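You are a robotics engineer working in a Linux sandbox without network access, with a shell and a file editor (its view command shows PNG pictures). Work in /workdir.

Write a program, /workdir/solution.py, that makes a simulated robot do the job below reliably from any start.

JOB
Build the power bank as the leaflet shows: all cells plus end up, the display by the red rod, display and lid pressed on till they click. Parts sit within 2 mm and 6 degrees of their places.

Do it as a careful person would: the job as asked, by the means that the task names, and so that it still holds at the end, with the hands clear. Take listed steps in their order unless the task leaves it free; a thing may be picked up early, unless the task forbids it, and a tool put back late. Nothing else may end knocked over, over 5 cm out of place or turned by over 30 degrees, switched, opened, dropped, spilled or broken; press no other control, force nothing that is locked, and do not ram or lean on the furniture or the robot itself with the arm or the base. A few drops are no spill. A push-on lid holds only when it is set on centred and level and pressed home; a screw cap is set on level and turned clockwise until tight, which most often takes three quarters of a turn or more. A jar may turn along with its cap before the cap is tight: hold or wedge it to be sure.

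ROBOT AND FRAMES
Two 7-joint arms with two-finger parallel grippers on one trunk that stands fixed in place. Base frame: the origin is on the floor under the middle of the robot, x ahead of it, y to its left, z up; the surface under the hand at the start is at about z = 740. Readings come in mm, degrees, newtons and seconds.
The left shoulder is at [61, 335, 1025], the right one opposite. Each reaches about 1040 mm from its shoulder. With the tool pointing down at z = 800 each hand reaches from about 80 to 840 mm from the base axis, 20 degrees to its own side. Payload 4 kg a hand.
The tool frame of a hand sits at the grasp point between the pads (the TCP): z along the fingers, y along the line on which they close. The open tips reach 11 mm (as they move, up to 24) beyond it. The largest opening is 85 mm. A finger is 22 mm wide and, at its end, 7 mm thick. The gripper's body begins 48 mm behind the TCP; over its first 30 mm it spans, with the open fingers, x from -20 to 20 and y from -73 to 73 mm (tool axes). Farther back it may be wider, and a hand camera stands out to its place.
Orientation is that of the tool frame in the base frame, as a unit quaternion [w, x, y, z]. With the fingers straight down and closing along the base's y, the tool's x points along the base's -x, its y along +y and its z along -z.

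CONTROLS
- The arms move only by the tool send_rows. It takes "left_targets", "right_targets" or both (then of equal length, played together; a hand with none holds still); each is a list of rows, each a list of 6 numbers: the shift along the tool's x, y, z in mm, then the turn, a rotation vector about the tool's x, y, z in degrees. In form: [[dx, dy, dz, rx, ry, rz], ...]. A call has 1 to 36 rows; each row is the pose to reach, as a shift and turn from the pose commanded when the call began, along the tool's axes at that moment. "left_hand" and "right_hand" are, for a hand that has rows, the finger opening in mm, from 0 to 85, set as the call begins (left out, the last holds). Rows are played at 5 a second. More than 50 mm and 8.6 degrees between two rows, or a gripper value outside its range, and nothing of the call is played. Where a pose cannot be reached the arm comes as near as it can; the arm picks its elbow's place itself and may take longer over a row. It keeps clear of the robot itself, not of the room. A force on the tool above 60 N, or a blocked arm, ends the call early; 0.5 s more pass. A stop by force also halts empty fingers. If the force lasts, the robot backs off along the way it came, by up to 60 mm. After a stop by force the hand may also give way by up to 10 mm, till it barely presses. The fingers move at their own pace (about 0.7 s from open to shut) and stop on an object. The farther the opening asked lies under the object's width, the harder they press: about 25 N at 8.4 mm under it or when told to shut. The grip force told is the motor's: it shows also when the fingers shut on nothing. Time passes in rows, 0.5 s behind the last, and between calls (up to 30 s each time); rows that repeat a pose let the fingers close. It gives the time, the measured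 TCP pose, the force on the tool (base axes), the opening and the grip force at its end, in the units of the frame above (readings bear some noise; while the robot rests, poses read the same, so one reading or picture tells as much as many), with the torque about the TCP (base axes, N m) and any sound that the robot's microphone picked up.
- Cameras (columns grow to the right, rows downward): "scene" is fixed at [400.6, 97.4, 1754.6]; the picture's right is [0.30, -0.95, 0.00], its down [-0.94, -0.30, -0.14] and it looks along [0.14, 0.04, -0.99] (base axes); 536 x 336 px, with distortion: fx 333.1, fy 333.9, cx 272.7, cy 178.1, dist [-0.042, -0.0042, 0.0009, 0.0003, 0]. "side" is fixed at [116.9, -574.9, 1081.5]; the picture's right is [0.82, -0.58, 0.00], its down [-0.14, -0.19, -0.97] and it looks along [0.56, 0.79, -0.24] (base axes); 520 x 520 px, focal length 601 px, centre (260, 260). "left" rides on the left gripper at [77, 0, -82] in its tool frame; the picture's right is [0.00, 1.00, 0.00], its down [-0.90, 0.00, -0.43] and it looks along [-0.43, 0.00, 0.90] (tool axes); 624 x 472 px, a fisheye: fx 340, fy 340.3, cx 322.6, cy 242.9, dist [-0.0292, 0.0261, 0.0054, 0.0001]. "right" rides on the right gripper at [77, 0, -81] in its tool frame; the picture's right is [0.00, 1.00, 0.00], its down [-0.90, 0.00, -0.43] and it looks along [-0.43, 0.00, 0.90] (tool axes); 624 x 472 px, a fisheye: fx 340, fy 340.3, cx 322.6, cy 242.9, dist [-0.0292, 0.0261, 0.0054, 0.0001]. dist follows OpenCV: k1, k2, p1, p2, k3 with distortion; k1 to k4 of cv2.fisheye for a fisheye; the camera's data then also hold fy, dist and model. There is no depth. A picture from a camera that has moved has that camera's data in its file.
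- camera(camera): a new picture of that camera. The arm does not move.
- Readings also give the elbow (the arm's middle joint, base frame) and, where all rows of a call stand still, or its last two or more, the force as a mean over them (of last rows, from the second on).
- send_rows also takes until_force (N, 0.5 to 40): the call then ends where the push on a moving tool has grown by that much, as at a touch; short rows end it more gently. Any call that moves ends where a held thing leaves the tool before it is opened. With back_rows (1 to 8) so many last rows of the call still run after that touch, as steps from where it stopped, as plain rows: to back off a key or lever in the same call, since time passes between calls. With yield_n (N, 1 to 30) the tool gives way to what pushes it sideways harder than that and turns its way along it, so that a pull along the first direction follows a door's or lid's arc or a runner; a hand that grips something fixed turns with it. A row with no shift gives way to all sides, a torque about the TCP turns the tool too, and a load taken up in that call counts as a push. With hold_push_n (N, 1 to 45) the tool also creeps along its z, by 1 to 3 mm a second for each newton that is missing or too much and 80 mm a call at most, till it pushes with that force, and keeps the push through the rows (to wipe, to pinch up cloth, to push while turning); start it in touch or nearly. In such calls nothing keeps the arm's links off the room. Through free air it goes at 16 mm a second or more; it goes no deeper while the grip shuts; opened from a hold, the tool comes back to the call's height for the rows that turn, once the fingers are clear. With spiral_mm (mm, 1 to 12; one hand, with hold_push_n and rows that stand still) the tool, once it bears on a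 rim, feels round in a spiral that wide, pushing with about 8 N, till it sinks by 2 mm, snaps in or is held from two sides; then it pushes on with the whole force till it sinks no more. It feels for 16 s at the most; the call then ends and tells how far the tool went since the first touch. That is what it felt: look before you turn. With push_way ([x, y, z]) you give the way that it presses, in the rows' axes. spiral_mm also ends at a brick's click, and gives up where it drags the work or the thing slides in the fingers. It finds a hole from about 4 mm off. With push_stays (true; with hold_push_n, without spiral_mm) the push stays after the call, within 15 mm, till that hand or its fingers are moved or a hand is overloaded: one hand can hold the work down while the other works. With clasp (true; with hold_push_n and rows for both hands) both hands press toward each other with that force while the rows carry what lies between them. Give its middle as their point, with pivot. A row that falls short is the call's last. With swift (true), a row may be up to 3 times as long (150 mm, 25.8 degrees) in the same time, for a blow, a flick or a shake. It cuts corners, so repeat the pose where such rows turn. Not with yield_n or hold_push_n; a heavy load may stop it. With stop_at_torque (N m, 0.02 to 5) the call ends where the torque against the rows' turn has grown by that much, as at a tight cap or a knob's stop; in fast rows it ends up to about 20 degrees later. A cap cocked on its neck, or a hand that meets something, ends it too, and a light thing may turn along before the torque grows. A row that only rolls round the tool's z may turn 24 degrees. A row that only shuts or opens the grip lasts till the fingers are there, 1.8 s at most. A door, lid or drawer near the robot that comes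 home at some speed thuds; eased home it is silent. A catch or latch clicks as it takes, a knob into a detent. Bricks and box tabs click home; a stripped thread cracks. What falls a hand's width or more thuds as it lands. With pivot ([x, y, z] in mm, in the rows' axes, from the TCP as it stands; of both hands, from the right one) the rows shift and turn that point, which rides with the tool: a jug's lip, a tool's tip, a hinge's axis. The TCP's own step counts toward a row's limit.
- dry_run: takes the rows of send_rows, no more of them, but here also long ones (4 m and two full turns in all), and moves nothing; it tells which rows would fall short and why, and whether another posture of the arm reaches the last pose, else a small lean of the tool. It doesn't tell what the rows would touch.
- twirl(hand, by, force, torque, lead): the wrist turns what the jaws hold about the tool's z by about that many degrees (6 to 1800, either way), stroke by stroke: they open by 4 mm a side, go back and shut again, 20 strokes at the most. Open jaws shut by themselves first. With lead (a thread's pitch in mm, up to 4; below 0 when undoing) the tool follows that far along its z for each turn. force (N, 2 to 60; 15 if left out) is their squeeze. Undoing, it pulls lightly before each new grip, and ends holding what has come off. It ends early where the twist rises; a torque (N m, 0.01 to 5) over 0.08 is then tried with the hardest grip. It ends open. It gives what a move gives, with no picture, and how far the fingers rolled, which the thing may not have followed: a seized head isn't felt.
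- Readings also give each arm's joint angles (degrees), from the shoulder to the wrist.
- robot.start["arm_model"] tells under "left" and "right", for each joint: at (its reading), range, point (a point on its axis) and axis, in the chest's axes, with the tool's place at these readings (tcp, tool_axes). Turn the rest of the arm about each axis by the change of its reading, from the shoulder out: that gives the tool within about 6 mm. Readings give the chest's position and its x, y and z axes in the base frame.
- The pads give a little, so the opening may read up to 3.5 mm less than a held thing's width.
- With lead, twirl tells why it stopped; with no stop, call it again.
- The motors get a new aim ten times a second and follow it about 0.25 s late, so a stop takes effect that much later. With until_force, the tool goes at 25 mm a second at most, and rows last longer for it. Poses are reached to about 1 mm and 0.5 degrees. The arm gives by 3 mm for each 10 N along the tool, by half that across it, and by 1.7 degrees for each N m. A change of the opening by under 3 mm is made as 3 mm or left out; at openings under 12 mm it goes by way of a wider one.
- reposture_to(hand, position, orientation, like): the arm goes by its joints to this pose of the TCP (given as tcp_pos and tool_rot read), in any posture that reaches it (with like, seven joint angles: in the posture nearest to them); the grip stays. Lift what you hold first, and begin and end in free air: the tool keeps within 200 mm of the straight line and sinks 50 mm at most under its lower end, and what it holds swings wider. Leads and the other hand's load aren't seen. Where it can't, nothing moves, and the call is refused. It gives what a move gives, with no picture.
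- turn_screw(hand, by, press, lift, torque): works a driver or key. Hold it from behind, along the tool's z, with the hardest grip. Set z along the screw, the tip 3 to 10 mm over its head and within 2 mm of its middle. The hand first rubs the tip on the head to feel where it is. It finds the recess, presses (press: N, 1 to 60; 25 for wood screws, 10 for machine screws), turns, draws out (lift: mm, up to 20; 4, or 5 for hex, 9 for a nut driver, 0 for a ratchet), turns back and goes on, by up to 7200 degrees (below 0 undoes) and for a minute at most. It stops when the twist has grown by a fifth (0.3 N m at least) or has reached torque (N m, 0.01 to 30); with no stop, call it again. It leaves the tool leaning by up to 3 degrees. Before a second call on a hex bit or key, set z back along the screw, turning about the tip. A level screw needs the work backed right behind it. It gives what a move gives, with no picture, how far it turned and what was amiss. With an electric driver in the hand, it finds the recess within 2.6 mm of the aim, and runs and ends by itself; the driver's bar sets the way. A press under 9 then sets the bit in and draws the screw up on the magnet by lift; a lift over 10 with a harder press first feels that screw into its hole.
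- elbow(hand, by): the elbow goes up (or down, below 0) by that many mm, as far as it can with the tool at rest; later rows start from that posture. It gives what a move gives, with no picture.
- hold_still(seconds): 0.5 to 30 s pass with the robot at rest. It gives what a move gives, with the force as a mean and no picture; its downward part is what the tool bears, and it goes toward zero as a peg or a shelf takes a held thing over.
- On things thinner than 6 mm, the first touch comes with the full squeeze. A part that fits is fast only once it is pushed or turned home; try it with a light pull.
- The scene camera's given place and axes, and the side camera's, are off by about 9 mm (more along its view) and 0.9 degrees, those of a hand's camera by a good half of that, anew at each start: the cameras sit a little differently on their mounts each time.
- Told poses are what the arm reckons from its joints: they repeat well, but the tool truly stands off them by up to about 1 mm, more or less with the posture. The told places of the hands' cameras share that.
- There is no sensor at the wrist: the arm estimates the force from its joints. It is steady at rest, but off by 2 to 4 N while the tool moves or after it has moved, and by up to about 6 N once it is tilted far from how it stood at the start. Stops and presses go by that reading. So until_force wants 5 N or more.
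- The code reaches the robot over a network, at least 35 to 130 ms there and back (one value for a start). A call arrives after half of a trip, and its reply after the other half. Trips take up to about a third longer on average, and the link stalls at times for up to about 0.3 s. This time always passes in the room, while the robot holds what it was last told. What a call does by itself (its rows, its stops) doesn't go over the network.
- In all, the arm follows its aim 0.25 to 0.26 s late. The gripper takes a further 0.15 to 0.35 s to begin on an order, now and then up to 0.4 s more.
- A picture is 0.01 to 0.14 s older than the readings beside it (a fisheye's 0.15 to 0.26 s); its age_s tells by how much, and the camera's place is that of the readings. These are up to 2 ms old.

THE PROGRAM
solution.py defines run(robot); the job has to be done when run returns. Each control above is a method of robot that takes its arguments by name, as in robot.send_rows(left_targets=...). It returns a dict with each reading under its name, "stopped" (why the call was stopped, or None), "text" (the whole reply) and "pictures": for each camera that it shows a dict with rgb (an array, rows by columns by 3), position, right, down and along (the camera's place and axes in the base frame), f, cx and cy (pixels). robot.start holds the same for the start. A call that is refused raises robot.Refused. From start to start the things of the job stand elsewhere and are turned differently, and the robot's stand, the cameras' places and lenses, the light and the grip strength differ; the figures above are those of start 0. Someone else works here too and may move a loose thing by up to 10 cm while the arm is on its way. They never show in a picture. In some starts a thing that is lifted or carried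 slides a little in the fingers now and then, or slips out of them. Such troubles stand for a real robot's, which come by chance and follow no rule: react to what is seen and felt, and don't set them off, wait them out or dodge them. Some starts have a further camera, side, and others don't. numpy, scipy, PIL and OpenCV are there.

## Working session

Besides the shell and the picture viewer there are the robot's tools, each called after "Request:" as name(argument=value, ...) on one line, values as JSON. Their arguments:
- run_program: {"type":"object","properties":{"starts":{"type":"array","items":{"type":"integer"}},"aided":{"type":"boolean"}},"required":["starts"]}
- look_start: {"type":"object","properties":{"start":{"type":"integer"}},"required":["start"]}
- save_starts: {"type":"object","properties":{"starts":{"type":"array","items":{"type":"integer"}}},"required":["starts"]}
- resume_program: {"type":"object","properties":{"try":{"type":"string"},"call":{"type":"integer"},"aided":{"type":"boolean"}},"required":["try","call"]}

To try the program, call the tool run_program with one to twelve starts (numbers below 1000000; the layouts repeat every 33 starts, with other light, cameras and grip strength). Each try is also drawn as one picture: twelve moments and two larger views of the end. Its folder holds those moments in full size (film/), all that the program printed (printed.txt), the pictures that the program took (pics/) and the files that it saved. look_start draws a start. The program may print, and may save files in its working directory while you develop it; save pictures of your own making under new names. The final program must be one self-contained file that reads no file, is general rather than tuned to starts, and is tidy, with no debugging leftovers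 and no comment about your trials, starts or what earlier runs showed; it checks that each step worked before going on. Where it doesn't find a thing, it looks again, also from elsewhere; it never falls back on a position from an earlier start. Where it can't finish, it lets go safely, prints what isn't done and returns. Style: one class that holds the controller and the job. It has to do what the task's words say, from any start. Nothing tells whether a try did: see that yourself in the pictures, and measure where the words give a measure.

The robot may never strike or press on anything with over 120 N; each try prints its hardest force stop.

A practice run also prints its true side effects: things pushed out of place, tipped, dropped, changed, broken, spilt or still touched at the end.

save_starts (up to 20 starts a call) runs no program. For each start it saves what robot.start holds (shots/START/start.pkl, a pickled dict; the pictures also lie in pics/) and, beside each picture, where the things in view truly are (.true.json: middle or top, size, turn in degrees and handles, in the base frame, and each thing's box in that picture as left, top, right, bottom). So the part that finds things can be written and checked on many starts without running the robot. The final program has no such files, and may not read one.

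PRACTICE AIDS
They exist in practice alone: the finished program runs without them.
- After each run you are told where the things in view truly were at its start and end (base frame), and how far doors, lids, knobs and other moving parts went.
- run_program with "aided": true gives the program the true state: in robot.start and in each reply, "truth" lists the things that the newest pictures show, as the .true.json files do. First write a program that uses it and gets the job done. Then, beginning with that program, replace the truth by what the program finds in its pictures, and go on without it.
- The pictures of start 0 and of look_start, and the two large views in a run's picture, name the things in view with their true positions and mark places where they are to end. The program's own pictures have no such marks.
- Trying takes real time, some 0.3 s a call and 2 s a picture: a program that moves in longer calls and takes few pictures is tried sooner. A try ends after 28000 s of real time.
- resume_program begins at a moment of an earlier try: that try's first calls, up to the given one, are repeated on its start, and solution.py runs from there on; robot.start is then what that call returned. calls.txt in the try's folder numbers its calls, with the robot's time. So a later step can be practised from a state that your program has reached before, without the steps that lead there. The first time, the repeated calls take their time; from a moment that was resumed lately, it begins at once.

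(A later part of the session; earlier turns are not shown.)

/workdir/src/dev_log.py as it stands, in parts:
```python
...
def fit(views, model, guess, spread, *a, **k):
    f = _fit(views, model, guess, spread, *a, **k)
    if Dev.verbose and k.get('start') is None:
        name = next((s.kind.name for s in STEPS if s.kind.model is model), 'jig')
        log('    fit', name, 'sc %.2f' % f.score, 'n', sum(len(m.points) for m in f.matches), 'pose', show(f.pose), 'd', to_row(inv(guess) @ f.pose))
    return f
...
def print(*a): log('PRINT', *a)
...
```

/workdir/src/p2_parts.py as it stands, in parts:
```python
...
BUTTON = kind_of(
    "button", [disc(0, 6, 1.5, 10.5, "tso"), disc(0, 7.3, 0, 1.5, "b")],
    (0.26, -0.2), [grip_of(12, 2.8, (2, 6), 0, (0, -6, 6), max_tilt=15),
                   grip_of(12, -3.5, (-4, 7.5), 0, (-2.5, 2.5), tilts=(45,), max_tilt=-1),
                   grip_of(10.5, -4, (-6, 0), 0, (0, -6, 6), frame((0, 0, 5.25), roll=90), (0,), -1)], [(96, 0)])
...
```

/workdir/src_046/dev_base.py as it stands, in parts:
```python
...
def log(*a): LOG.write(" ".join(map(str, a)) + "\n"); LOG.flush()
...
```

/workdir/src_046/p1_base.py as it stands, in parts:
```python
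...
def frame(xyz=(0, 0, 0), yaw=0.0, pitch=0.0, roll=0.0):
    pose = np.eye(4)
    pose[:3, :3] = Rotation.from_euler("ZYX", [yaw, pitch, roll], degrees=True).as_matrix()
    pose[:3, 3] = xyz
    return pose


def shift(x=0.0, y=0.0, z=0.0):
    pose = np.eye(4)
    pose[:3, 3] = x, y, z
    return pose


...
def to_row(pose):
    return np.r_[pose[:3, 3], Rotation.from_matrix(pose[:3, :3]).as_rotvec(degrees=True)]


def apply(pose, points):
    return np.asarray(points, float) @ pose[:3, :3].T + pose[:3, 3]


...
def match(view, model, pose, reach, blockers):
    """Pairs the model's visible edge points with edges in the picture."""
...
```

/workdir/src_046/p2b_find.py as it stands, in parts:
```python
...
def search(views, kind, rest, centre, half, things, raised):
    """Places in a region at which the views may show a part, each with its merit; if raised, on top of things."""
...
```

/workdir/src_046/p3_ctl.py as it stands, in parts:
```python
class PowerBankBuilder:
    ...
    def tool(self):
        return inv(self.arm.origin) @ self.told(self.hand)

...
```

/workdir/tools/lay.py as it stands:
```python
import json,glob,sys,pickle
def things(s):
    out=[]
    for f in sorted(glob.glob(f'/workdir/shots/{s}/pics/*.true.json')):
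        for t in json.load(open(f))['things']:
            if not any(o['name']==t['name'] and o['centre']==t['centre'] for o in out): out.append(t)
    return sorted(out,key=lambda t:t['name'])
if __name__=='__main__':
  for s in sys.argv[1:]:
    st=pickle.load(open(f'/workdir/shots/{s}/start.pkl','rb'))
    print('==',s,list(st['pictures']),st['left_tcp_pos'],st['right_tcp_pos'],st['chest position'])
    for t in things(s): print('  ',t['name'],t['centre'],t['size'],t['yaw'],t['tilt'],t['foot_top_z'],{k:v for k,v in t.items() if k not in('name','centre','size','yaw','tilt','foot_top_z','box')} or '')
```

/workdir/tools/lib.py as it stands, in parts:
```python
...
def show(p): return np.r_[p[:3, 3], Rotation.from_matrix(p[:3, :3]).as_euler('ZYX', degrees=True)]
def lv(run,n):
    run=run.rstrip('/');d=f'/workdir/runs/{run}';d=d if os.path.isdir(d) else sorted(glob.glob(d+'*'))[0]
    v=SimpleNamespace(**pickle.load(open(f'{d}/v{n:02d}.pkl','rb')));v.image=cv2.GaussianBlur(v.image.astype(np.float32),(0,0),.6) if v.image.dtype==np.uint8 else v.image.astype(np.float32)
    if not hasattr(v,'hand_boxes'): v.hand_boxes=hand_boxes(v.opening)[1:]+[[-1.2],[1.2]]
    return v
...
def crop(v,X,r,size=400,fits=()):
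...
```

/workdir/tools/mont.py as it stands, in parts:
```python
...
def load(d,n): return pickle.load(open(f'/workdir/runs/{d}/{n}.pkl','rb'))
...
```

```bash
cd /workdir/src; cat p5_exec.py
```

```text
    # ------------------------------------------------------------ handling

    def blockers(self, but=None):
        """What may hide things from the camera: the cell rings and the parts, wherever they are."""
        parts = [(part.pose, part.kind) for part in without(self.loose + self.built, but)]
        if self.load:
            parts.append((self.tool @ self.load.pose, self.load.kind))
        return [(shift(), RING_BOXES)] + [(pose, box_of(kind.body) + [[-0.3], [0.3]]) for pose, kind in parts]

    def review(self, part):
        """Fits a loose part anew, from where the hand is or else from other sides; tells whether it is still there.

        Where it is gone, the pictures are searched for it.
        """
        self.loose, views = without(self.loose, part), []
        for twist in (None, 110, 250):
            views.append(self.view_from(part.spot[:3, 3], twist) if twist else self.look())
            found = examine(views[-1:], part.kind, part.rest, part.spot, self.surroundings(self.loose),
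                            self.blockers(), part.views)
            if found.shows:
                vars(part).update(vars(found))
                self.loose.append(part)
                return True
            self.take_stock(views, part.spot[:2, 3], (180, 180))
            if not self.missing(part.kind):
                break
        self.vacant.append(part)
        return False

    def refit_load(self, view, along, down, pitch, slides=(0,), blockers=()):
        """Finds how the load sits in the fingers, in which it may have shifted by about so much;
        tells whether it shows there."""
        load = self.load
        pivot = apply(inv(load.pose), (0, 0, tip_length(load.hold.width) - 3))
        spread = (along, 0.3, down, 0.5 + abs(load.hold.roll) / 2, pitch, 0.5)
        fits = {slide: fit([view], load.kind.model, shift(z=-slide) @ view.tool @ load.pose, spread,
                           blockers=blockers, pivot=pivot) for slide in slides}
        found = fits[max(slides, key=lambda slide: fits[slide].score - slide / 300)]
        if found.score > 0.3:
            load.pose = inv(view.tool) @ found.pose
        return found.score > 0.3

    def check_load(self, view):
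        body = self.load.kind.body
        slides = np.arange(0, min(body.high + 5, 29), 2.5)
        return self.refit_load(view, 0.3 if body.half[0] < 20 else 1, 1.5, 1.5, slides)

    def approach(self, plan):
        """Brings the fingers to just above a part; returns False instead if it lies otherwise than the plan had it."""
        part, hold = plan.part, plan.hold
        self.use(plan.hand)
        planned = part.pose @ hold.twin @ hold.lead
        self.travel(self.raised(planned @ shift(z=-80 * (lean(planned) > 35))), grip=85)
        if not self.review(part):
            return False
        lead = part.pose @ hold.twin @ hold.lead
        if np.abs(to_row(inv(planned) @ lead)).max() > 8 or not self.taking(
                part, self.hand, hold, self.obstacles(without(self.loose, part)), 0.3):
            return False
        self.tried.append(part.pose @ hold.twin @ hold.approach)
        self.travel(self.raised(lead), grip=hold.opening)
        if self.feel(self.raised(lead, top_of(part) + 10), 9):
            raise RuntimeError(f"the fingers met something above the {part.kind.name}")
        return True

    def go_beside(self, part, goal):
        if self.feel(goal, 9) and norm(self.tool[:3, 3] - goal[:3, 3]) > 2.5:
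            raise RuntimeError(f"the fingers met something beside the {part.kind.name}")

    def shove(self, plan):
        """Pushes a part along the bench."""
        tool = plan.part.pose @ plan.hold.approach
        self.loose = without(self.loose, plan.part)
        self.go_beside(plan.part, tool)
        self.feel(shift(*plan.push) @ tool, 8, 4)
        self.move(shift(*-5 * plan.push / norm(plan.push)) @ self.tool)
        self.move(self.raised(self.arm.aim))
        place = plan.moved.spot[:3, 3]
        self.take_stock([self.view_from(place, twist) for twist in (110, 250)], place[:2], (180, 180))

    def take(self, plan):
        """Picks up the part under the fingers; returns False without it if it does not show there."""
        part, hold, name = plan.part, plan.hold, plan.part.kind.name
        lead, tool = (part.pose @ hold.twin @ pose for pose in (hold.lead, hold.approach))
        view, blockers = self.look(), self.blockers(part)
        near = fit([view], part.kind.model, part.pose, (1, 1, 0.5, 0.5, 0.5, 0.7), blockers=blockers)
        if (near.score < 0.3 or norm(near.pose[:3, 3] - part.pose[:3, 3]) > 2.5
                or looks_reversed([view], part.kind, near.pose, blockers)):
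            self.review(part)
            return False
        self.loose = without(self.loose, part)
        for goal in (lead, tool) if hold.swings else (tool,):
            self.go_beside(part, goal)
        self.move(grip=max(hold.width - 2, 0))
        self.move(grip=0)
        if not -3 < self.opening - hold.width < (15 if hold.swings else 2):
            raise RuntimeError(f"the fingers missed the {name}")
        dx, _, dz = (inv(self.tool) @ tool)[:3, 3]
        self.load = SimpleNamespace(kind=part.kind, hold=hold, pose=shift(dx, 0, dz) @ inv(hold.tool))
        if not (hold.swings or self.refit_load(self.look(), 0.7, 0.5, 0.5, blockers=blockers)):
            self.let_go()
            return False
        self.move(shift(z=70 if hold.swings else 15) @ self.arm.aim, step=4 if hold.swings else 8)
        return True

    def way_over(self, things, *corners):
        """Poses by way of level corners, raised no more than the things ask, with room for the load to sag."""
        load, heights = self.load, []
        riders = (shift(), hand_boxes(load.hold.width)), (load.pose, np.array(list(map(box_of, load.kind.solids))))
        path = [corners[0], *[pose for ends in zip(corners, corners[1:]) for pose in self.between(*ends, 20)]]
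        for pose in path:
            pose = self.raised(pose, 0)
            while pose[2, 3] < 200 and any(clearance(pose @ rider, boxes, things) < 9 for rider, boxes in riders):
                pose = shift(z=6) @ pose
            heights.append(pose[2, 3] + SAG)
        return [shift(z=height - pose[2, 3]) @ pose for pose, height in zip(path, maximum_filter1d(heights, 3))]

    def carry(self, goal):
        """Takes the load slowly to a pose, by the way that keeps it lowest and farthest from the bench's edge."""
        goal, things = self.carrying(goal), self.obstacles(self.loose)
        level = min(self.arm.aim[2, 3], goal[2, 3]) - SAG
        start, end = (shift(z=level - pose[2, 3]) @ pose for pose in (self.arm.aim, goal))
        line, (dx, dy, _) = self.between(start, end, 20), (end - start)[:3, 3]
        middle = frame((start + end)[:3, 3] / 2, np.degrees(np.arctan2(dy, dx)))
        vias = [shift(*apply(middle, (0, side, 0)) - turned[:3, 3]) @ turned
                for turned in (line[len(line) // 2], start, end) for side in (0, 60, -60, 130, -130)]

        def risk(way):
            _, y, z = np.array([(row @ self.load.pose)[:3, 3] for row in self.route([*way, goal], 13)]).T
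            return np.sum((z - TABLE) ** 2 + np.minimum(y + 60, 0) ** 2)

        for way in sorted((self.way_over(things, start, via, end) for via in vias), key=risk):
            if all(self.reaches(self.hand, pose, REACH + 5) for pose in self.route(way, 24)):
                return self.move(*way, goal, step=13)
        self.travel(goal)

    def carrying(self, pose):
        """The tool pose that brings the load to a pose."""
        return pose @ inv(self.load.pose)

    def let_go(self):
        """Opens the fingers a little and draws them up."""
        self.load = None
        self.move(grip=min(85, self.opening + 10))
        self.move(shift(z=25) @ self.arm.aim, step=13)
        self.move(self.raised(shift(z=25) @ self.arm.aim))

    def set_down(self, goal, moved):
        """Lets go of the load at a goal on the mat, where it comes to rest as the moved part."""
        self.carry(shift(z=30) @ goal)
        self.check_load(self.look())
        self.move(self.carrying(shift(z=30) @ goal))
        self.feel(self.carrying(shift(z=10) @ goal), 9)
        self.feel(self.carrying(shift(z=-1) @ goal), 6, 2)
        self.let_go()
        self.loose.append(moved)

    def stack_in(self, view, base=None):
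        """Where a view shows the stack, going by the jig or by one of the parts built in."""
        jig = fit([view], JIG, shift(), (1, 1, 0.5, 0.1, 0.1, 0.4), (4, 3, 2, 2), self.blockers()).pose
        for step in self.built:
            if step.kind is base:
                found = fit([view], base.model, jig @ step.pose, (0.7, 0.7, 0.5, 0.3, 0.3, 0.4), (4, 3, 2, 2),
                            self.blockers(step))
                return found.pose @ inv(step.pose) if found.score > 0.3 else jig
        return jig

    def lower(self, step, goal, side, nudges):
        """Lines the load up with its seat, seen from one side, and lowers it; tells whether it went home."""
        entry = step.entry - step.pose[2, 3]
        lift = max(step.entry + 9 + 0.15 * step.kind.body.high, 93) - step.pose[2, 3]
        self.carry(shift(0, side * step.aside, lift) @ goal)
        view = self.look()
        if not self.check_load(view):
            return False
        seat = self.stack_in(view, step.on) @ goal
        seat = frame(seat[:3, 3], heading(seat))

        def height():
            return (self.tool @ self.load.pose)[2, 3] - seat[2, 3] - step.drop

        def sinks(force, depth, *nudge):
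            if nudge:
                self.move(self.carrying(shift(*nudge, step.drop + height() + 3) @ seat), step=3)
            self.feel(self.carrying(shift(*nudge, z=step.drop - depth) @ seat), force, 1.5)
            if height() > 2:
                self.check_load(self.look())
            return height() <= 2

        self.move(self.carrying(shift(z=lift) @ seat), step=13)
        if lift < entry + 15 or not self.feel(self.carrying(shift(z=entry + 7) @ seat), 9):
            if sinks(6, 1.5) or sinks(8, 4) or any(sinks(8, 3, *nudge) for nudge in nudges):
                return True
        self.feel(self.raised(self.arm.aim), 15)
        return False

    def seen_seated(self, step):
        """Whether a picture from where the hand is shows the step's part in its seat."""
        self.move(grip=85)
        view = self.look()
        seat = self.stack_in(view) @ step.pose
        fits = {rise: fit([view], step.kind.model, shift(z=rise) @ seat, (0.6, 0.6, 1, 0.4, 0.3, 1),
                          blockers=self.blockers(step)) for rise in (0, 3, 6, 9)}
        found = fits[max(fits, key=lambda rise: fits[rise].score - rise / 40)]
        off = to_row(inv(seat) @ found.pose)
        return found.score > 0.35 and norm(off[:2]) < 2 and abs(off[2]) < 2 and norm(off[3:]) < 3

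    def felt_seated(self, step, nudge=(0, 0)):
        """Presses on the step's part with the shut finger tips; tells whether it is home.

        A part that has to click gets one firm push right through its catch, and a harder one if need be.
        The push slants toward the shoulder as far as the arm gives the other way, and by the nudge.
        """
        top = step.pose @ step.touch
        tool = min((pointing(top[:3, 3], heading(top) + turn) @ shift(z=-tip_length(0)) for turn in (0, 180)),
                   key=lambda tool: abs(self.twist(self.hand, tool) - 180))
        slant = 2 * np.array(nudge) - 2.2 * frame(yaw=self.bearing(self.hand, top[:3, 3]))[:2, 0]
        self.travel(self.raised(tool), grip=0)
        self.feel(shift(z=5) @ tool, 9)
        for force in (22, 24) if step.clicks else (8,):
            self.feel(shift(*slant, -28) @ tool, force, 1)
            height = self.tool[2, 3] - tool[2, 3]
            home = self.clicked and height < 1 if step.clicks else abs(height) < 1.5
            if home:
                break
        self.move(self.raised(shift(z=50) @ self.arm.aim))
        return home

    def fit_in(self, step, goal):
        """Puts the load into its seat and makes sure of it."""
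        name, over_seat = step.kind.name, self.carrying(goal)[:2, 3]
        near_side = np.copysign(1, self.tool[1, 3])
        self.clicked = False
        try:
            if not any(self.lower(step, goal, side * near_side, wide * NUDGES)
                       for side, wide in ((1, 1), (-1, 2), (1, 1.4))):
                raise RuntimeError(f"the {name} does not go into its seat")
        except RuntimeError:
            # A part that slips out right above its seat may well have dropped into it.
            if self.load or norm(self.tool[:2, 3] - over_seat) > 8:
                raise
        if step.clicks:
            self.move(shift(z=1.2) @ self.tool)
        self.let_go()
        if step.clicks:
            home = any(self.felt_seated(step, nudge) for nudge in ((0, 0), *NUDGES))
        else:
            home = self.seen_seated(step) or step.touch is not None and self.felt_seated(step)
        if not home:
            raise RuntimeError(f"the {name} does not sit in its place")
        self.built.append(step)

    # ------------------------------------------------------------ the job

    def look_again(self, kind):
        """Takes stock anew: on the mat and, until a part of the kind shows, round it and from other sides."""
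        for twist, least in ((180, 0.8), (120, 0.6), (240, 0)):
            views = []
            for spots, *region in (ON_MAT, ROUND_MAT):
                for hand in sorted(self.arms, key=lambda hand: hand != self.hand):
                    views += self.survey(hand, spots, twist)
                self.confirm(views)
                self.take_stock(views, *region, least)
                if any(part.kind is kind for part in self.loose):
                    return

    def advance(self, step):
        """Makes one move toward a step."""
        if any(map(self.missing, KINDS.values())):
            self.look_again(step.kind)
        plan = self.choose(step)
        if not plan:
            self.vacant += [part for part in self.loose if part.kind is step.kind or part.score < 0.45]
            self.loose = []
            raise RuntimeError(f"there is no way to take the {step.kind.name}")
        if not self.approach(plan):
            return
        if plan.push is not None:
            self.shove(plan)
        elif self.take(plan):
            if plan.moved:
                self.set_down(plan.goal, plan.moved)
            else:
                self.fit_in(step, plan.goal)

    def free_hand(self):
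        """Sets down what the hand holds and draws it up."""
        if not self.load:
            return self.let_go()
        kind, hold, things = self.load.kind, self.load.hold, self.obstacles(self.loose)
        for rest in kind.rests[:2]:
            for spot in self.free_spots(kind, rest, self.loose):
                moved = placed(kind, rest, spot)
                goal = self.placing(kind, self.hand, hold, release_pose(moved, hold), 15, things)
                if goal is not None:
                    return self.set_down(goal, moved)
        raise RuntimeError(f"there is no room for the {kind.name}")

    def attempt(self, action, *arguments):
        """Tries an action; tells whether it went through."""
        try:
            action(*arguments)
        except (RuntimeError, self.robot.Refused) as error:
            print("Setback:", error)
            return False
        return True

    def complete(self, step):
        """Works at a step until it is done or has failed too often; tells whether it is done."""
        setbacks = 0
        for _ in range(14):
            if not self.attempt(self.advance, step):
                setbacks += 1
                if not any(self.attempt(self.free_hand) for _ in range(3)) or setbacks == 4:
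                    break
            if self.built and self.built[-1] is step:
                return True
        return False

    def build(self):
        if any(self.attempt(self.first_look) for _ in range(2)):
            all(self.complete(step) for step in STEPS)
            self.attempt(self.travel, self.arm.park)
        for step in STEPS[len(self.built):]:
            print("Not fitted:", step.kind.name)


def run(robot):
    PowerBankBuilder(robot).build()
```

```bash
cd /workdir; cat tools/lib.py; cat tools/mk.sh; cat src/dev_log.py | head -120; ls runs/046_start465/*.* | grep -v pkl | head
```

```text
import sys,pickle,glob,os,time;sys.path.insert(0,'/workdir/tools')
src=''.join(open(f).read() for f in sorted(glob.glob('/workdir/src/p[0-9]*.py'),key=lambda f:f.replace('_',' ')))
exec(src)
np.set_printoptions(precision=2,suppress=True,linewidth=200)
from mont import grid,gam
def show(p): return np.r_[p[:3, 3], Rotation.from_matrix(p[:3, :3]).as_euler('ZYX', degrees=True)]
def lv(run,n):
    run=run.rstrip('/');d=f'/workdir/runs/{run}';d=d if os.path.isdir(d) else sorted(glob.glob(d+'*'))[0]
    v=SimpleNamespace(**pickle.load(open(f'{d}/v{n:02d}.pkl','rb')));v.image=cv2.GaussianBlur(v.image.astype(np.float32),(0,0),.6) if v.image.dtype==np.uint8 else v.image.astype(np.float32)
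    if not hasattr(v,'hand_boxes'): v.hand_boxes=hand_boxes(v.opening)[1:]+[[-1.2],[1.2]]
    return v
def rgb(v): return gam(np.clip(v.image,0,255),.7)
def crop(v,X,r,size=400,fits=()):
    c=project(v,apply(inv(v.camera),X));s=size/(2*r)
    A=np.array([[s,0,size/2-s*c[0]],[0,s,size/2-s*c[1]]])
    im=cv2.warpAffine(rgb(v),A,(size,size),flags=cv2.INTER_CUBIC)
    for f in fits:
        for m in f.matches:
            if m.view is v:
                for u,o,g in zip(m.pixels,m.offsets,m.contrast):
                    q=A@np.r_[u,1];cv2.circle(im,(int(round(q[0])),int(round(q[1]))),1,(0,255,0) if abs(o)<.7 and g>8 else (255,0,0),0)
    return im
CAL=pickle.load(open('/workdir/tools/cal17.pkl','rb'))
def survey17(s,idx=(7,8,9,10,17,18,19,20)):
    V=[lv(f'017_start{s}',i) for i in idx]
    for v in V: v.camera=v.tool@CAL[s,v.hand][0]
    return V,CAL[s,'left'][1]

from lay import things
NAMES = {'green spring board': 'spring board', 'tall grey cell holder': 'grey holder', 'purple cell': 'cell', 'white cell holder': 'white holder',
         'blue control board': 'control board', 'charge display': 'display', 'orange button': 'button', 'aluminium sleeve': 'sleeve', 'black port lid': 'lid'}
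cd /workdir/src; cat p1_base.py p1b_search.py p2_parts.py p2b_find.py p2c_hold.py p3_ctl.py p4_job.py p5_exec.py dev_base.py dev_log.py "$@" > ../solution.py; python3 -c "import ast;ast.parse(open('/workdir/solution.py').read())"; date
FORCE = False
_fit = fit
def fit(views, model, guess, spread, *a, **k):
    f = _fit(views, model, guess, spread, *a, **k)
    if Dev.verbose and k.get('start') is None:
        name = next((s.kind.name for s in STEPS if s.kind.model is model), 'jig')
        log('    fit', name, 'sc %.2f' % f.score, 'n', sum(len(m.points) for m in f.matches), 'pose', show(f.pose), 'd', to_row(inv(guess) @ f.pose))
    return f
class Dev(PowerBankBuilder):
    n = 0; verbose = False; calls = 0; metas = []
    def look(s):
        v = super().look(); d = {k: x for k, x in vars(v).items() if k != 'image'}
        d.update(hand=s.hand, load=s.load and (s.load.kind.name, s.load.pose), built=len(s.built), opening=s.opening, origin=s.arm.origin, mount=s.arm.mount)
        d['image'] = s.robot.last; pickle.dump(d, open(f'v{s.n:02d}.pkl', 'wb')); v.n = s.n; s.n += 1
        log('  view', v.n, 't %.0f' % s.reading['clock'])
        if s.robot.truth is not None and Dev.verbose: s.note_truth()
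        return v
    def note_truth(s):
        back = inv(s.arm.origin)
        for t in s.robot.truth:
            if t['name'] in NAMES:
                c = apply(back, t['centre']); k = NAMES[t['name']]
                if not any(o[0] == k and norm(np.subtract(o[1], t['centre'])) < 1.5 for o in s.metas):
                    s.metas.append((k, t['centre'])); log('      T', k, c, t['yaw'] + 90, t['tilt'])
    def play(s, path, **o):
        try: return super().play(path, **o)
        finally:
            r = s.reading; h = s.hand; e = to_row(inv(path[-1]) @ s.tool)
            if r['stopped'] or 'until_force' in o or r.get('heard') or len(path) < 3 or norm(e[:3]) > 1.2:
                log('  mv', h[0], 'call', s.robot.n, 't %.0f' % r['clock'], show(s.tool)[:4], 'e', e[:3], o.get('until_force', ''), 'STOP' if r['stopped'] else '', r['stopped'] if r['stopped'] and 'until_force' not in o else '', 'F', r[h + '_wrist_force'], 'o', r[h + '_opening'], r.get('heard') or '', 'load', s.load and show(s.tool @ s.load.pose))
    def take_stock(s, *a, **k):
        Dev.verbose = False; t = time.process_time(); super().take_stock(*a, **k); Dev.verbose = True
        log('STOCK %.0fs' % (time.process_time() - t))
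        for p in s.loose if len(a[0]) > 1 else s.loose[-1:]: log('   ', p.kind.name, p.rest.upright, show(p.pose), 'sc %.2f st %.2f m %.2f' % (getattr(p, 'score', 0), getattr(p, 'stain', 0), getattr(p, 'merit', 0)))
    def calibrate(s, views):
        super().calibrate(views); log('CAL', s.hand, show(s.arm.origin), to_row(inv(MOUNT) @ s.arm.mount))
        for v in views:
            d = pickle.load(open(f'v{v.n:02d}.pkl', 'rb')); d.update(tool=v.tool, camera=v.camera, origin=s.arm.origin, mount=s.arm.mount); pickle.dump(d, open(f'v{v.n:02d}.pkl', 'wb'))
    def choose(s, step):
        t = time.process_time(); p = super().choose(step)
        log('PLAN', len(s.built), step.kind.name, 'call', s.robot.n, p and (('SHOVE', p.part.kind.name, p.hand, p.push, show(p.part.pose @ p.hold.approach)) if p.push is not None else (p.part.kind.name, p.hand, p.hold.name, p.hold.roll, 'cost %.1f' % p.cost, ('detour', show(p.goal)) if p.moved else 'direct')), '%.0fs' % (time.process_time() - t)); return p
    def refit_load(s, *a, **k):
        old = s.load.pose; ok = super().refit_load(*a, **k); log('  HAND', s.load.kind.name, to_row(inv(old) @ s.load.pose), '' if ok else 'UNSEEN'); return ok
    def review(s, p):
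        ok = super().review(p); log('  REVIEW', p.kind.name, ok, show(p.pose), 'sc %.2f st %.2f' % (getattr(p, 'score', 0), getattr(p, 'stain', 0))); return ok
    def travel(s, goal, **k):
        if s.load: log('  HIGH', s.load.kind.name)
        super().travel(goal, **k)
    def regain_posture(s):
        log('SHORT', s.reading['text'][:600]); super().regain_posture()
    def lower(s, *a):
        ok = super().lower(*a); log('  LOWER', a[0].kind.name, a[2:3], ok); return ok
    def seen_seated(s, step):
        ok = super().seen_seated(step); log('  SEATED', step.kind.name, ok); return ok and not (FORCE and step.touch is not None)
    def felt_seated(s, step, *a):
        ok = super().felt_seated(step, *a); log('  FELT', step.kind.name, ok); return ok or (FORCE and not step.clicks)
class Tap:
    def __init__(s, robot): s.r = robot; s.n = 0; s.start = robot.start; s.Refused = robot.Refused; s.truth = None
    def __getattr__(s, name):
        def call(**k):
            s.n += 1; out = getattr(s.r, name)(**k)
            if name == 'camera': s.last = out['pictures'][k['camera']]['rgb']; s.truth = out.get('truth')
            elif name != 'send_rows' and out.get('heard'): log('  HEARD', name, out['heard'])
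            return out
        return call
_print = print
def print(*a): log('PRINT', *a)
def run(robot):
    try: Dev(Tap(robot)).build()
    except Exception:
        import traceback; log(traceback.format_exc()); _print(traceback.format_exc().splitlines()[-1][:150])
runs/046_start465/calls.txt
runs/046_start465/film.png
runs/046_start465/log.txt
runs/046_start465/printed.txt
runs/046_start465/solution.py
```

```bash
cd /workdir/tools; export OMP_NUM_THREADS=1 OPENBLAS_NUM_THREADS=1; cat > t465.py <<'E'
from lib import *
ims=[]
for n,X,r in ((116,(17,64,-5),60),(117,(11.7,44,90),60),(117,(12,0,82),60),(118,(12,0,85),50),(118,(12,0,85),140),(119,(12,0,85),50)):
    v=lv('046_start465',n); ims.append(crop(v,np.array(X,float),r,400))
cv2.imwrite('/tmp/a.png',np.vstack([np.hstack(ims[:3]),np.hstack(ims[3:])])[...,::-1])
E
python3 t465.py
```

```text
(no output)
```

View /tmp/a.png

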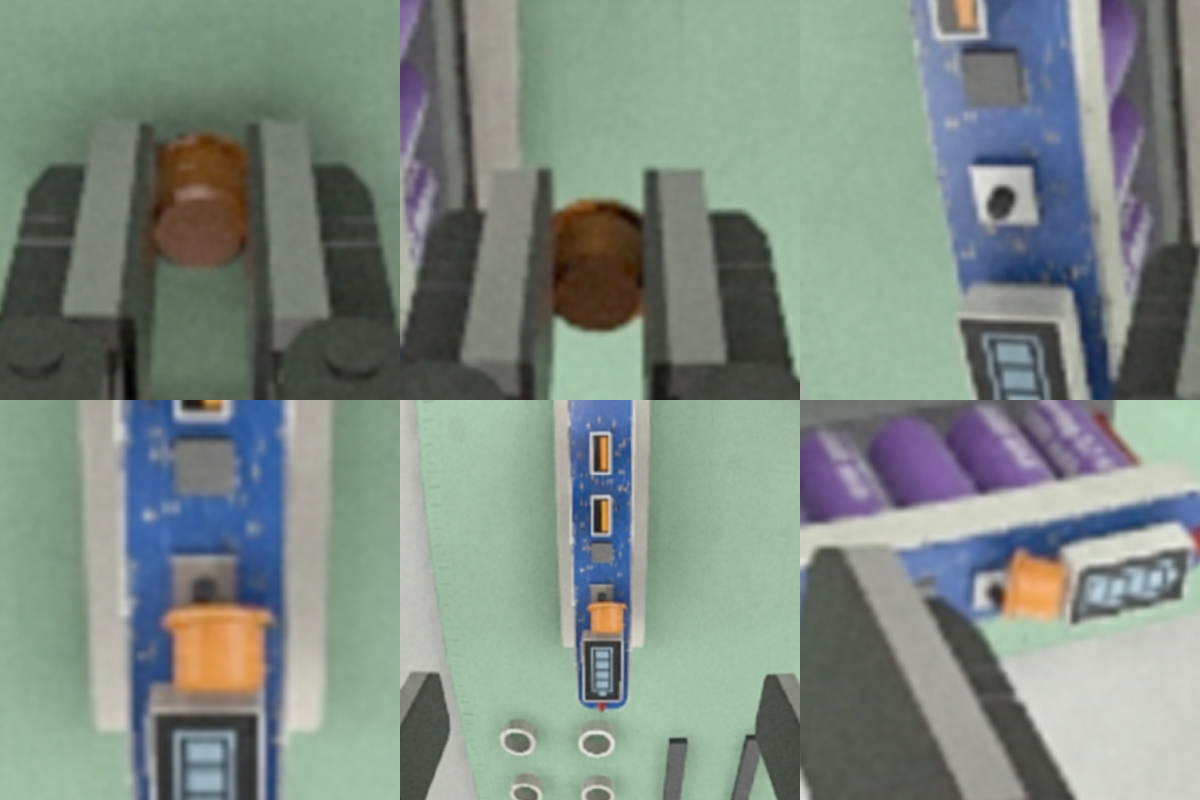

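```bash
cd /workdir/runs; cat > /tmp/hand.py <<'E'
import glob,re,sys
import numpy as np
for f in sorted(glob.glob('0[34]*_start*/log.txt')):
    L=open(f).read().splitlines(); first=True
    for i,l in enumerate(L):
        if l.startswith('PLAN'): first=True
        m=re.match(r'\s+HAND (.*?) \[(.*?)\]\s*(\w*)',l)
        if m:
            d=np.array(m.group(2).split(),float)
            if not first and (abs(d[0])>0.8 or abs(d[2])>1.2 or abs(d[4])>1.2 or m.group(3)):
                sc=[re.search(r'sc (\S+)',x).group(1) for x in L[max(0,i-13):i] if 'fit '+m.group(1) in x]
                print(f.split('/')[0],m.group(1),d,m.group(3),max(sc) if sc else '')
            first=False
E
python3 /tmp/hand.py | tail -90
```

```text
036_start335 cell [-8.600e-01 -1.000e-02 -2.054e+01 -3.000e-02  1.210e+00 -0.000e+00]  0.72
036_start335 lid [ 0.04  0.02 -1.9   0.07 -0.09 -0.05]  0.80
036_start341 cell [ 1.78 -0.18 -9.53 -0.05 -2.05  0.  ]  0.57
036_start341 cell [ 1.300e-01 -4.500e-01 -1.793e+01 -2.700e-01 -6.000e-02 -1.000e-02]  0.73
036_start344 cell [ 0.07 -0.16 -2.13 -0.18  0.01 -0.  ]  0.63
036_start346 cell [ 0.06 -0.08 -1.52 -0.06  0.12 -0.  ]  0.64
036_start346 white holder [-0.08  0.   -3.2   0.07  0.   -0.1 ]  0.88
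036_start346 button [ 0.08 -0.1  -2.46 -0.   -0.01  0.  ]  0.44
036_start347 display [-0.28  0.12 -2.16  0.02  0.22  0.05]  0.54
036_start348 display [-0.47 -0.   -0.88  0.01  1.41  0.03]  0.64
036_start350 cell [-0.54  0.76 -6.49  0.54  0.76 -0.01]  0.65
036_start350 sleeve [-1.19 -0.07  0.18 -0.07  0.75 -0.09]  0.71
036_start351 sleeve [-1.77  0.31 -0.09  0.25  1.02 -0.09]  0.72
036_start353 button [ 0.1  -0.03 -1.8   0.01 -0.03  0.  ]  0.58
036_start355 display [-0.55  0.21 -3.48 -0.    0.02  0.03]  0.66
038_start334 cell [-0.88 -0.03 -0.64 -0.01  1.23 -0.  ]  0.61
038_start334 control board [ 0.3  -0.03 -2.27 -0.    2.02 -0.05]  0.79
038_start334 lid [ 0.13 -0.01 -2.6   0.07 -1.22 -0.18]  0.81
038_start344 cell [ 0.18  0.09 -1.66  0.02 -0.14 -0.  ]  0.63
038_start344 cell [ -0.7    0.04 -15.54  -0.     1.01   0.  ]  0.35
038_start344 cell [ 0.94 -0.16  0.35 -0.06 -0.85 -0.  ]  0.42
038_start344 cell [-2.44  1.93  0.33  1.52  2.24  0.01]  0.53
038_start344 control board [-0.25  0.04 -0.46 -0.    1.21 -0.04]  0.85
038_start344 display [ 0.11 -0.    0.28  0.   -1.55  0.  ]  0.66
038_start344 button [ 0.09 -0.06 -1.55  0.01  0.03  0.  ]  0.59
038_start346 sleeve [-0.2  -0.33 -7.27 -0.35  0.04 -0.13]  0.75
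038_start346 sleeve [ 0.1   0.04 -2.62  0.02 -0.23  0.06]  0.78
038_start347 cell [-0. -0.  0. -0. -0.  0.] UNSEEN 0.27
038_start347 cell [-0. -0.  0. -0. -0.  0.] UNSEEN 0.26
038_start347 cell [-0. -0.  0. -0. -0.  0.] UNSEEN 0.29
038_start347 cell [-0. -0.  0. -0. -0.  0.] UNSEEN 0.27
038_start347 cell [-0. -0.  0. -0. -0.  0.] UNSEEN 0.27
038_start347 cell [-0. -0.  0. -0. -0.  0.] UNSEEN 0.27
038_start347 cell [-0. -0.  0. -0. -0.  0.] UNSEEN 0.24
038_start347 cell [ 0.12 -0.24 -1.52 -0.23 -0.29  0.  ]  0.71
038_start347 cell [-0.11 -0.46 -8.51 -0.48  0.33 -0.  ]  0.65
038_start347 white holder [-0.02 -0.01 -1.4   0.03  0.    0.03]  0.89
039_start363 sleeve [ 0.92  0.02 -0.39  0.11 -0.56 -0.38]  0.72
039_start364 sleeve [ 0.98 -0.   -0.19 -0.   -0.66 -0.02]  0.76
039_start365 cell [-3.09  0.13 -1.66  0.04  2.99 -0.02]  0.79
039_start365 white holder [-0.04 -0.02 -1.29  0.01  0.02 -0.02]  0.90
039_start365 display [ 0.09 -0.05 -4.53  0.01 -0.49  0.01]  0.45
039_start366 cell [-0.04  0.15 -8.77  0.22  0.02 -0.  ]  0.62
039_start366 cell [ 0.16 -0.09 -2.93 -0.04 -0.1  -0.  ]  0.62
039_start366 cell [-1.91  0.01 -0.8  -0.06 -0.93 -0.  ]  0.67
039_start366 cell [-1.99 -0.09 -0.71 -0.17 -0.86  0.  ]  0.69
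039_start366 cell [ 0.58 -0.25 -7.28 -0.35 -0.72 -0.  ]  0.69
039_start370 button [-0.   -0.04 -2.6  -0.    0.21 -0.  ]  0.81
039_start370 sleeve [-0.82 -0.07  0.16 -0.05  0.44 -0.14]  0.66
039_start373 sleeve [-3.06 -0.47  0.86 -0.29  1.79  0.05]  0.72
039_start376 control board [-0.24  0.41  1.21  0.97 -0.21  0.49]  0.78
040_start400 cell [-2.49 -0.05 -0.11 -0.17 -0.08  0.  ]  0.56
040_start400 display [-0.21 -0.12 -3.87 -0.01 -0.14  0.08]  0.63
040_start401 sleeve [ 4.86  0.01 -2.21 -0.16 -3.12 -0.38]  0.57
040_start401 cell [-0.02 -0.06 -1.49  0.    0.25  0.  ]  0.60
040_start401 control board [-0.58  0.18 -4.59  0.01  3.68  0.25]  0.87
040_start418 white holder [-0.   -0.05 -1.43  0.01 -0.02 -0.09]  0.87
040_start420 cell [-0.42 -0.21 -3.31 -0.13  0.84 -0.  ]  0.61
040_start420 cell [-0.24 -0.06 -1.46  0.02  0.61  0.  ]  0.67
040_start420 white holder [-0.12 -0.02 -3.03  0.04 -0.07  0.02]  0.85
040_start422 cell [-0.82  0.08 -1.08  0.13  1.45 -0.  ]  0.67
040_start423 cell [-0.5  -0.37 -3.5  -0.48  0.93 -0.  ]  0.57
040_start423 cell [-4.93 -0.24  0.11  0.12 -0.11  0.07]  0.67
040_start424 button [ 0.23 -0.18 -1.78  0.   -0.09  0.  ]  0.65
040_start425 cell [-0.08 -0.05 -1.56 -0.06 -0.31  0.  ]  0.72
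040_start425 sleeve [ 0.62  0.03  1.43 -0.01  0.04 -0.03]  0.80
040_start425 sleeve [ 1.75  0.02  0.02  0.05 -1.47 -0.07]  0.83
040_start427 sleeve [ 2.46 -0.42  1.62 -0.31 -1.43  0.25]  0.76
040_start428 cell [-1.34  0.12 -1.06  0.05  1.88  0.  ]  0.66
040_start428 sleeve [-1.56  0.52  0.67  0.37  1.01  0.02]  0.69
041_start432 cell [-0.79 -0.14 -0.97 -0.21  1.38  0.  ]  0.54
041_start432 cell [-0.53 -0.18 -1.65 -0.02  0.16  0.02]  0.66
041_start435 cell [-1.26  0.12 -0.85  0.12  1.72 -0.  ]  0.63
041_start438 cell [-1.13 -0.1  -1.32 -0.03  1.82 -0.  ]  0.62
041_start438 cell [-0.71  0.47 -1.5   0.68  0.67 -0.01]  0.57
041_start453 button [ 0.04  0.01 -1.44 -0.    0.06 -0.  ]  0.47
046_start462 cell [ 0.27  0.11 -1.6   0.11 -0.32 -0.  ]  0.61
046_start462 cell [ 0.11  0.82 -8.33  0.71 -0.08  0.01]  0.64
046_start462 button [ 0.06 -0.03 -1.49  0.    0.03  0.  ]  0.43
046_start462 sleeve [ 0.38 -0.05 -5.76 -0.07 -0.41 -0.1 ]  0.72
046_start464 display [ 0.02  0.02 -1.34 -0.01 -1.91 -0.  ]  0.61
046_start464 button [ 0.12 -0.04 -1.55 -0.    0.06  0.  ]  0.46
046_start465 button [-0.03  0.03 -3.22 -0.01 -0.13  0.  ]  0.49
046_start466 button [ 0.03 -0.02 -1.44 -0.    0.08 -0.  ]  0.48
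046_start467 cell [  0.56  -0.03 -15.97  -0.02  -0.6   -0.  ]  0.48
046_start467 button [ 0.02  0.01 -2.23 -0.    0.04  0.  ]  0.51
046_start469 button [ 0.11 -0.03 -1.74  0.01 -0.01  0.  ]  0.67
046_start470 cell [ 0.59  0.15 -1.37  0.04 -0.81  0.  ]  0.61
046_start471 cell [-1.23  0.06 -1.38  0.03  1.94  0.  ]  0.69
046_start473 button [ 0.11 -0.04 -1.52  0.   -0.05  0.  ]  0.66
```

```bash
cd /workdir/tools; export OMP_NUM_THREADS=1 OPENBLAS_NUM_THREADS=1; cat > t465.py <<'E'
from lib import *
v=lv('046_start465',117)
name,lp=v.load
print(show(lp))
P=v.tool@lp
res=[]
for dx in np.arange(-8,8.1,2):
  for dz in np.arange(-10,3,2):
    for pitch in (-30,-15,0,15,30):
        g=P@shift(dx,0,dz)@frame(pitch=pitch)
        f=fit([v],BUTTON.model,g,(1.5,.3,1.5,.5,8,.5))
        res.append((f.score,to_row(inv(P)@f.pose),f))
res.sort(key=lambda r:-r[0])
for r in res[:14]: print('%.2f'%r[0],r[1],show(r[2].pose))
ims=[crop(v,apply(P,(0,0,5)),35,400,[r[2]]) for r in res[:2]]
v0=lv('046_start465',116); f=fit([v0],BUTTON.model,v0.tool@lp,(.1,.1,.1,.1,.1,.1)); print(f.score)
ims.append(crop(v0,apply(v0.tool@lp,(0,0,5)),35,400,[f]))
cv2.imwrite('/tmp/a.png',np.hstack(ims)[...,::-1])
E
python3 t465.py
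```

```text
[ -0.77   0.02  27.26 180.    -0.04 180.  ]
0.76 [ 6.12 -0.1  -3.98  0.03 -1.12 -0.  ] [17.78 43.82 91.62 -0.02 -1.12 -0.16]
0.74 [ 6.74 -0.09 -4.66  0.03 -1.99  0.  ] [18.41 43.83 90.94 -0.02 -1.98 -0.16]
0.70 [ 5.33 -0.05 -4.33  0.01 12.12 -0.  ] [17.   43.88 91.27 -0.07 12.12 -0.18]
0.69 [ 6.17 -0.07 -5.52  0.02 11.66 -0.  ] [17.84 43.85 90.08 -0.07 11.67 -0.17]
0.69 [ 5.41 -0.08 -2.67  0.02 -3.76  0.  ] [17.08 43.85 92.93 -0.02 -3.76 -0.17]
0.69 [  2.81  -0.07   2.46   0.01 -15.57   0.  ] [ 14.48  43.88  98.06   0.02 -15.56  -0.18]
0.68 [  3.37  -0.07   1.68   0.02 -15.04   0.  ] [ 15.03  43.88  97.28   0.02 -15.03  -0.18]
0.68 [ 5.44 -0.08 -3.29  0.02  0.11  0.  ] [17.11 43.85 92.31 -0.03  0.11 -0.17]
0.68 [  4.14  -0.08   0.27   0.02 -12.7    0.  ] [ 15.8   43.86  95.87   0.01 -12.7   -0.17]
0.67 [ 4.54 -0.03 -3.53  0.01 14.77 -0.  ] [16.21 43.9  92.07 -0.08 14.78 -0.19]
0.65 [ 4.71 -0.02 -2.03  0.01 -1.91  0.  ] [16.37 43.91 93.58 -0.02 -1.91 -0.18]
0.65 [ 5.37 -0.05 -4.74  0.01 14.51 -0.  ] [17.03 43.87 90.86 -0.08 14.51 -0.18]
0.65 [  4.83  -0.09  -1.06   0.02 -10.15   0.  ] [ 16.5   43.85  94.54   0.01 -10.15  -0.17]
0.65 [ 3.68 -0.01 -2.4   0.   15.68 -0.  ] [15.34 43.92 93.21 -0.08 15.68 -0.19]
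0.497425234655358
```

View /tmp/a.png

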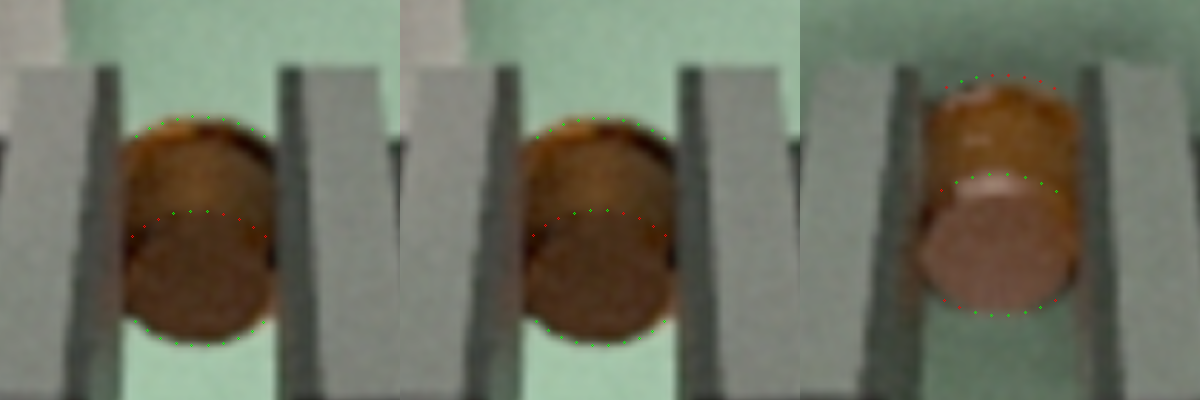

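```bash
cd /workdir/runs; for s in 040_start400:-2.49 040_start423:-4.93 039_start365:-3.09 039_start366:-1.91; do r=${s%%:*}; k=${s##*:}; echo == $r; grep -E "PLAN|HAND" $r/log.txt | grep -B2 -F -- "[$k" | cut -c1-170; done
```

```text
== 040_start400
PLAN 7 cell call 240 ('cell', 'left', (2, 0, 0, 0), 0, 'cost 25.7', ('detour', array([-57.5, -72. ,  -1.4,  -0. , -90. ,   0. ]))) 5s
  HAND cell [-0.46 -0.08 -0.03 -0.18  0.35  0.  ] 
  HAND cell [-2.49 -0.05 -0.11 -0.17 -0.08  0.  ] 
== 040_start423
PLAN 7 cell call 353 ('cell', 'left', (1, 3, -135, 0), 0, 'cost 79.3', ('detour', array([-292.5,  -30. ,   -1.4,  180. ,  -90. ,    0. ]))) 9s
  HAND cell [ 0.34 -0.   -0.44 -0.38  0.   -0.05] 
  HAND cell [-4.93 -0.24  0.11  0.12 -0.11  0.07] 
== 039_start365
PLAN 6 cell call 308 ('cell', 'left', (0, 0, -45, 0), 0, 'cost 16.2', ('detour', array([ 90. , 100. , -10.5, 180. ,   0. ,   0. ]))) 18s
  HAND cell [ 0.04  0.   -0.16  0.13  0.06  0.01] 
  HAND cell [-3.09  0.13 -1.66  0.04  2.99 -0.02] 
== 039_start366
PLAN 6 cell call 301 ('cell', 'left', (2, 0, 0, 0), 0, 'cost 25.7', ('detour', array([-32.5, 100. ,  -1.4, 180. , -90. ,   0. ]))) 28s
  HAND cell [-0.12 -0.05 -0.13  0.11  0.03  0.  ] 
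  HAND cell [-1.91  0.01 -0.8  -0.06 -0.93 -0.  ] 
```

```bash
cd /workdir/tools; export OMP_NUM_THREADS=1 OPENBLAS_NUM_THREADS=1; cat > t465.py <<'E'
from lib import *
import re
ims=[]
for d in sorted(glob.glob('/workdir/runs/046_start*'))+sorted(glob.glob('/workdir/runs/040_start*')):
    run=os.path.basename(d); L=open(d+'/log.txt').read().splitlines(); last=None; got=[]
    for l in L:
        m=re.match(r'  view (\d+)',l)
        if m: last=int(m.group(1))
        if l.startswith('  HAND button'): got.append(last)
    if len(got)<2: continue
    a,b=got[-2:]
    try: va,vb=lv(run,a),lv(run,b)
    except Exception as e: print(run,e); continue
    lp=vb.load[1]
    out=[]
    for v in (va,vb):
        P=v.tool@lp
        f0=fit([v],BUTTON.model,P,(.01,.3,.01,.1,.1,.1))
        res=[fit([v],BUTTON.model,P@shift(dx,0,dz),(1.5,.3,1.5,.5,1.5,.5)) for dx in np.arange(-6,6.1,2) for dz in np.arange(-6,3,2)]
        f=max(res,key=lambda f:f.score)
        out.append('%.2f best %.2f %s'%(f0.score,f.score,to_row(inv(P)@f.pose)[[0,2,4]]))
        ims.append(crop(v,apply(P,(0,0,5)),30,200,[f0]))
    print(run,*out,sep=' | ')
while len(ims)%8: ims.append(ims[0]*0)
cv2.imwrite('/tmp/a.png',np.vstack([np.hstack(ims[i:i+8]) for i in range(0,min(len(ims),32),8)])[...,::-1])
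E
python3 t465.py
```

```text
046_start462 | 0.30 best 0.69 [ 3.88 -6.31 -0.37] | 0.24 best 0.64 [ 3.88 -5.95  0.  ]
046_start463 | 0.48 best 0.51 [-1.72  2.22  0.07] | 0.49 best 0.60 [ 4.48 -5.79 -0.01]
046_start464 | 0.33 best 0.70 [ 3.17 -5.2   0.08] | 0.16 best 0.57 [ 4.08 -6.17 -0.04]
046_start465 | 0.50 best 0.58 [ 4.23 -5.87 -0.24] | 0.19 best 0.71 [ 6.06 -4.05 -0.05]
046_start466 | 0.33 best 0.68 [ 4.09 -6.12 -0.29] | 0.26 best 0.65 [ 4.15 -5.94 -0.01]
046_start467 | 0.51 best 0.69 [ 3.9  -4.19  0.  ] | 0.50 best 0.62 [ 1.14 -1.16  0.09]
046_start468 | 0.44 best 0.58 [ 1.61 -4.07  0.03] | 0.52 best 0.76 [ 2.69 -5.93 -0.4 ]
046_start469 | 0.41 best 0.71 [ 1.38 -4.4  -0.28] | 0.39 best 0.75 [ 1.04 -3.75 -0.09]
046_start470 | 0.36 best 0.62 [ 4.06 -5.99  0.  ] | 0.31 best 0.67 [ 3.42 -4.55 -0.09]
046_start471 | 0.51 best 0.58 [ 1.69 -2.25 -0.3 ] | 0.31 best 0.73 [ 3.71 -4.75 -0.14]
046_start472 | 0.35 best 0.59 [ 5.48 -6.44 -0.06] | 0.43 best 0.61 [ 2.75 -3.37  0.16]
046_start473 | 0.34 best 0.61 [ 1.53 -5.6  -0.08] | 0.37 best 0.66 [ 1.13 -3.71 -0.18]
040_start400 | 0.50 best 0.81 [ 3.35 -4.65 -0.44] | 0.39 best 0.71 [ 5.17 -6.7  -0.14]
040_start418 | 0.48 best 0.57 [ 1.61 -4.16  0.01] | 0.42 best 0.55 [ 0.89 -1.62  0.1 ]
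040_start420 | 0.74 best 0.72 [-0.66  1.58 -0.29] | 0.68 best 0.81 [ 0.5  -1.78  0.06]
040_start422 | 0.58 best 0.77 [ 1.81 -2.21 -0.32] | 0.45 best 0.72 [ 3.74 -4.2  -0.03]
040_start423 | 0.36 best 0.50 [ 2.71 -3.39  0.07] | 0.36 best 0.58 [ 4.33 -5.48  0.05]
040_start424 | 0.41 best 0.69 [ 1.39 -4.26 -0.12] | 0.28 best 0.69 [ 2.21 -6.   -0.07]
040_start425 | 0.43 best 0.73 [ 1.52 -5.5   0.04] | 0.34 best 0.62 [ 0.99 -3.65  0.06]
040_start426 | 0.49 best 0.64 [ 4.17 -5.93  0.01] | 0.39 best 0.67 [ 4.69 -5.8   0.01]
040_start427 | 0.39 best 0.65 [ 3.46 -4.39 -0.07] | 0.38 best 0.48 [ 4.5  -5.69  0.03]
040_start428 | 0.44 best 0.63 [ 4.61 -5.58  0.03] | 0.38 best 0.55 [ 5.38 -6.42 -0.06]
```

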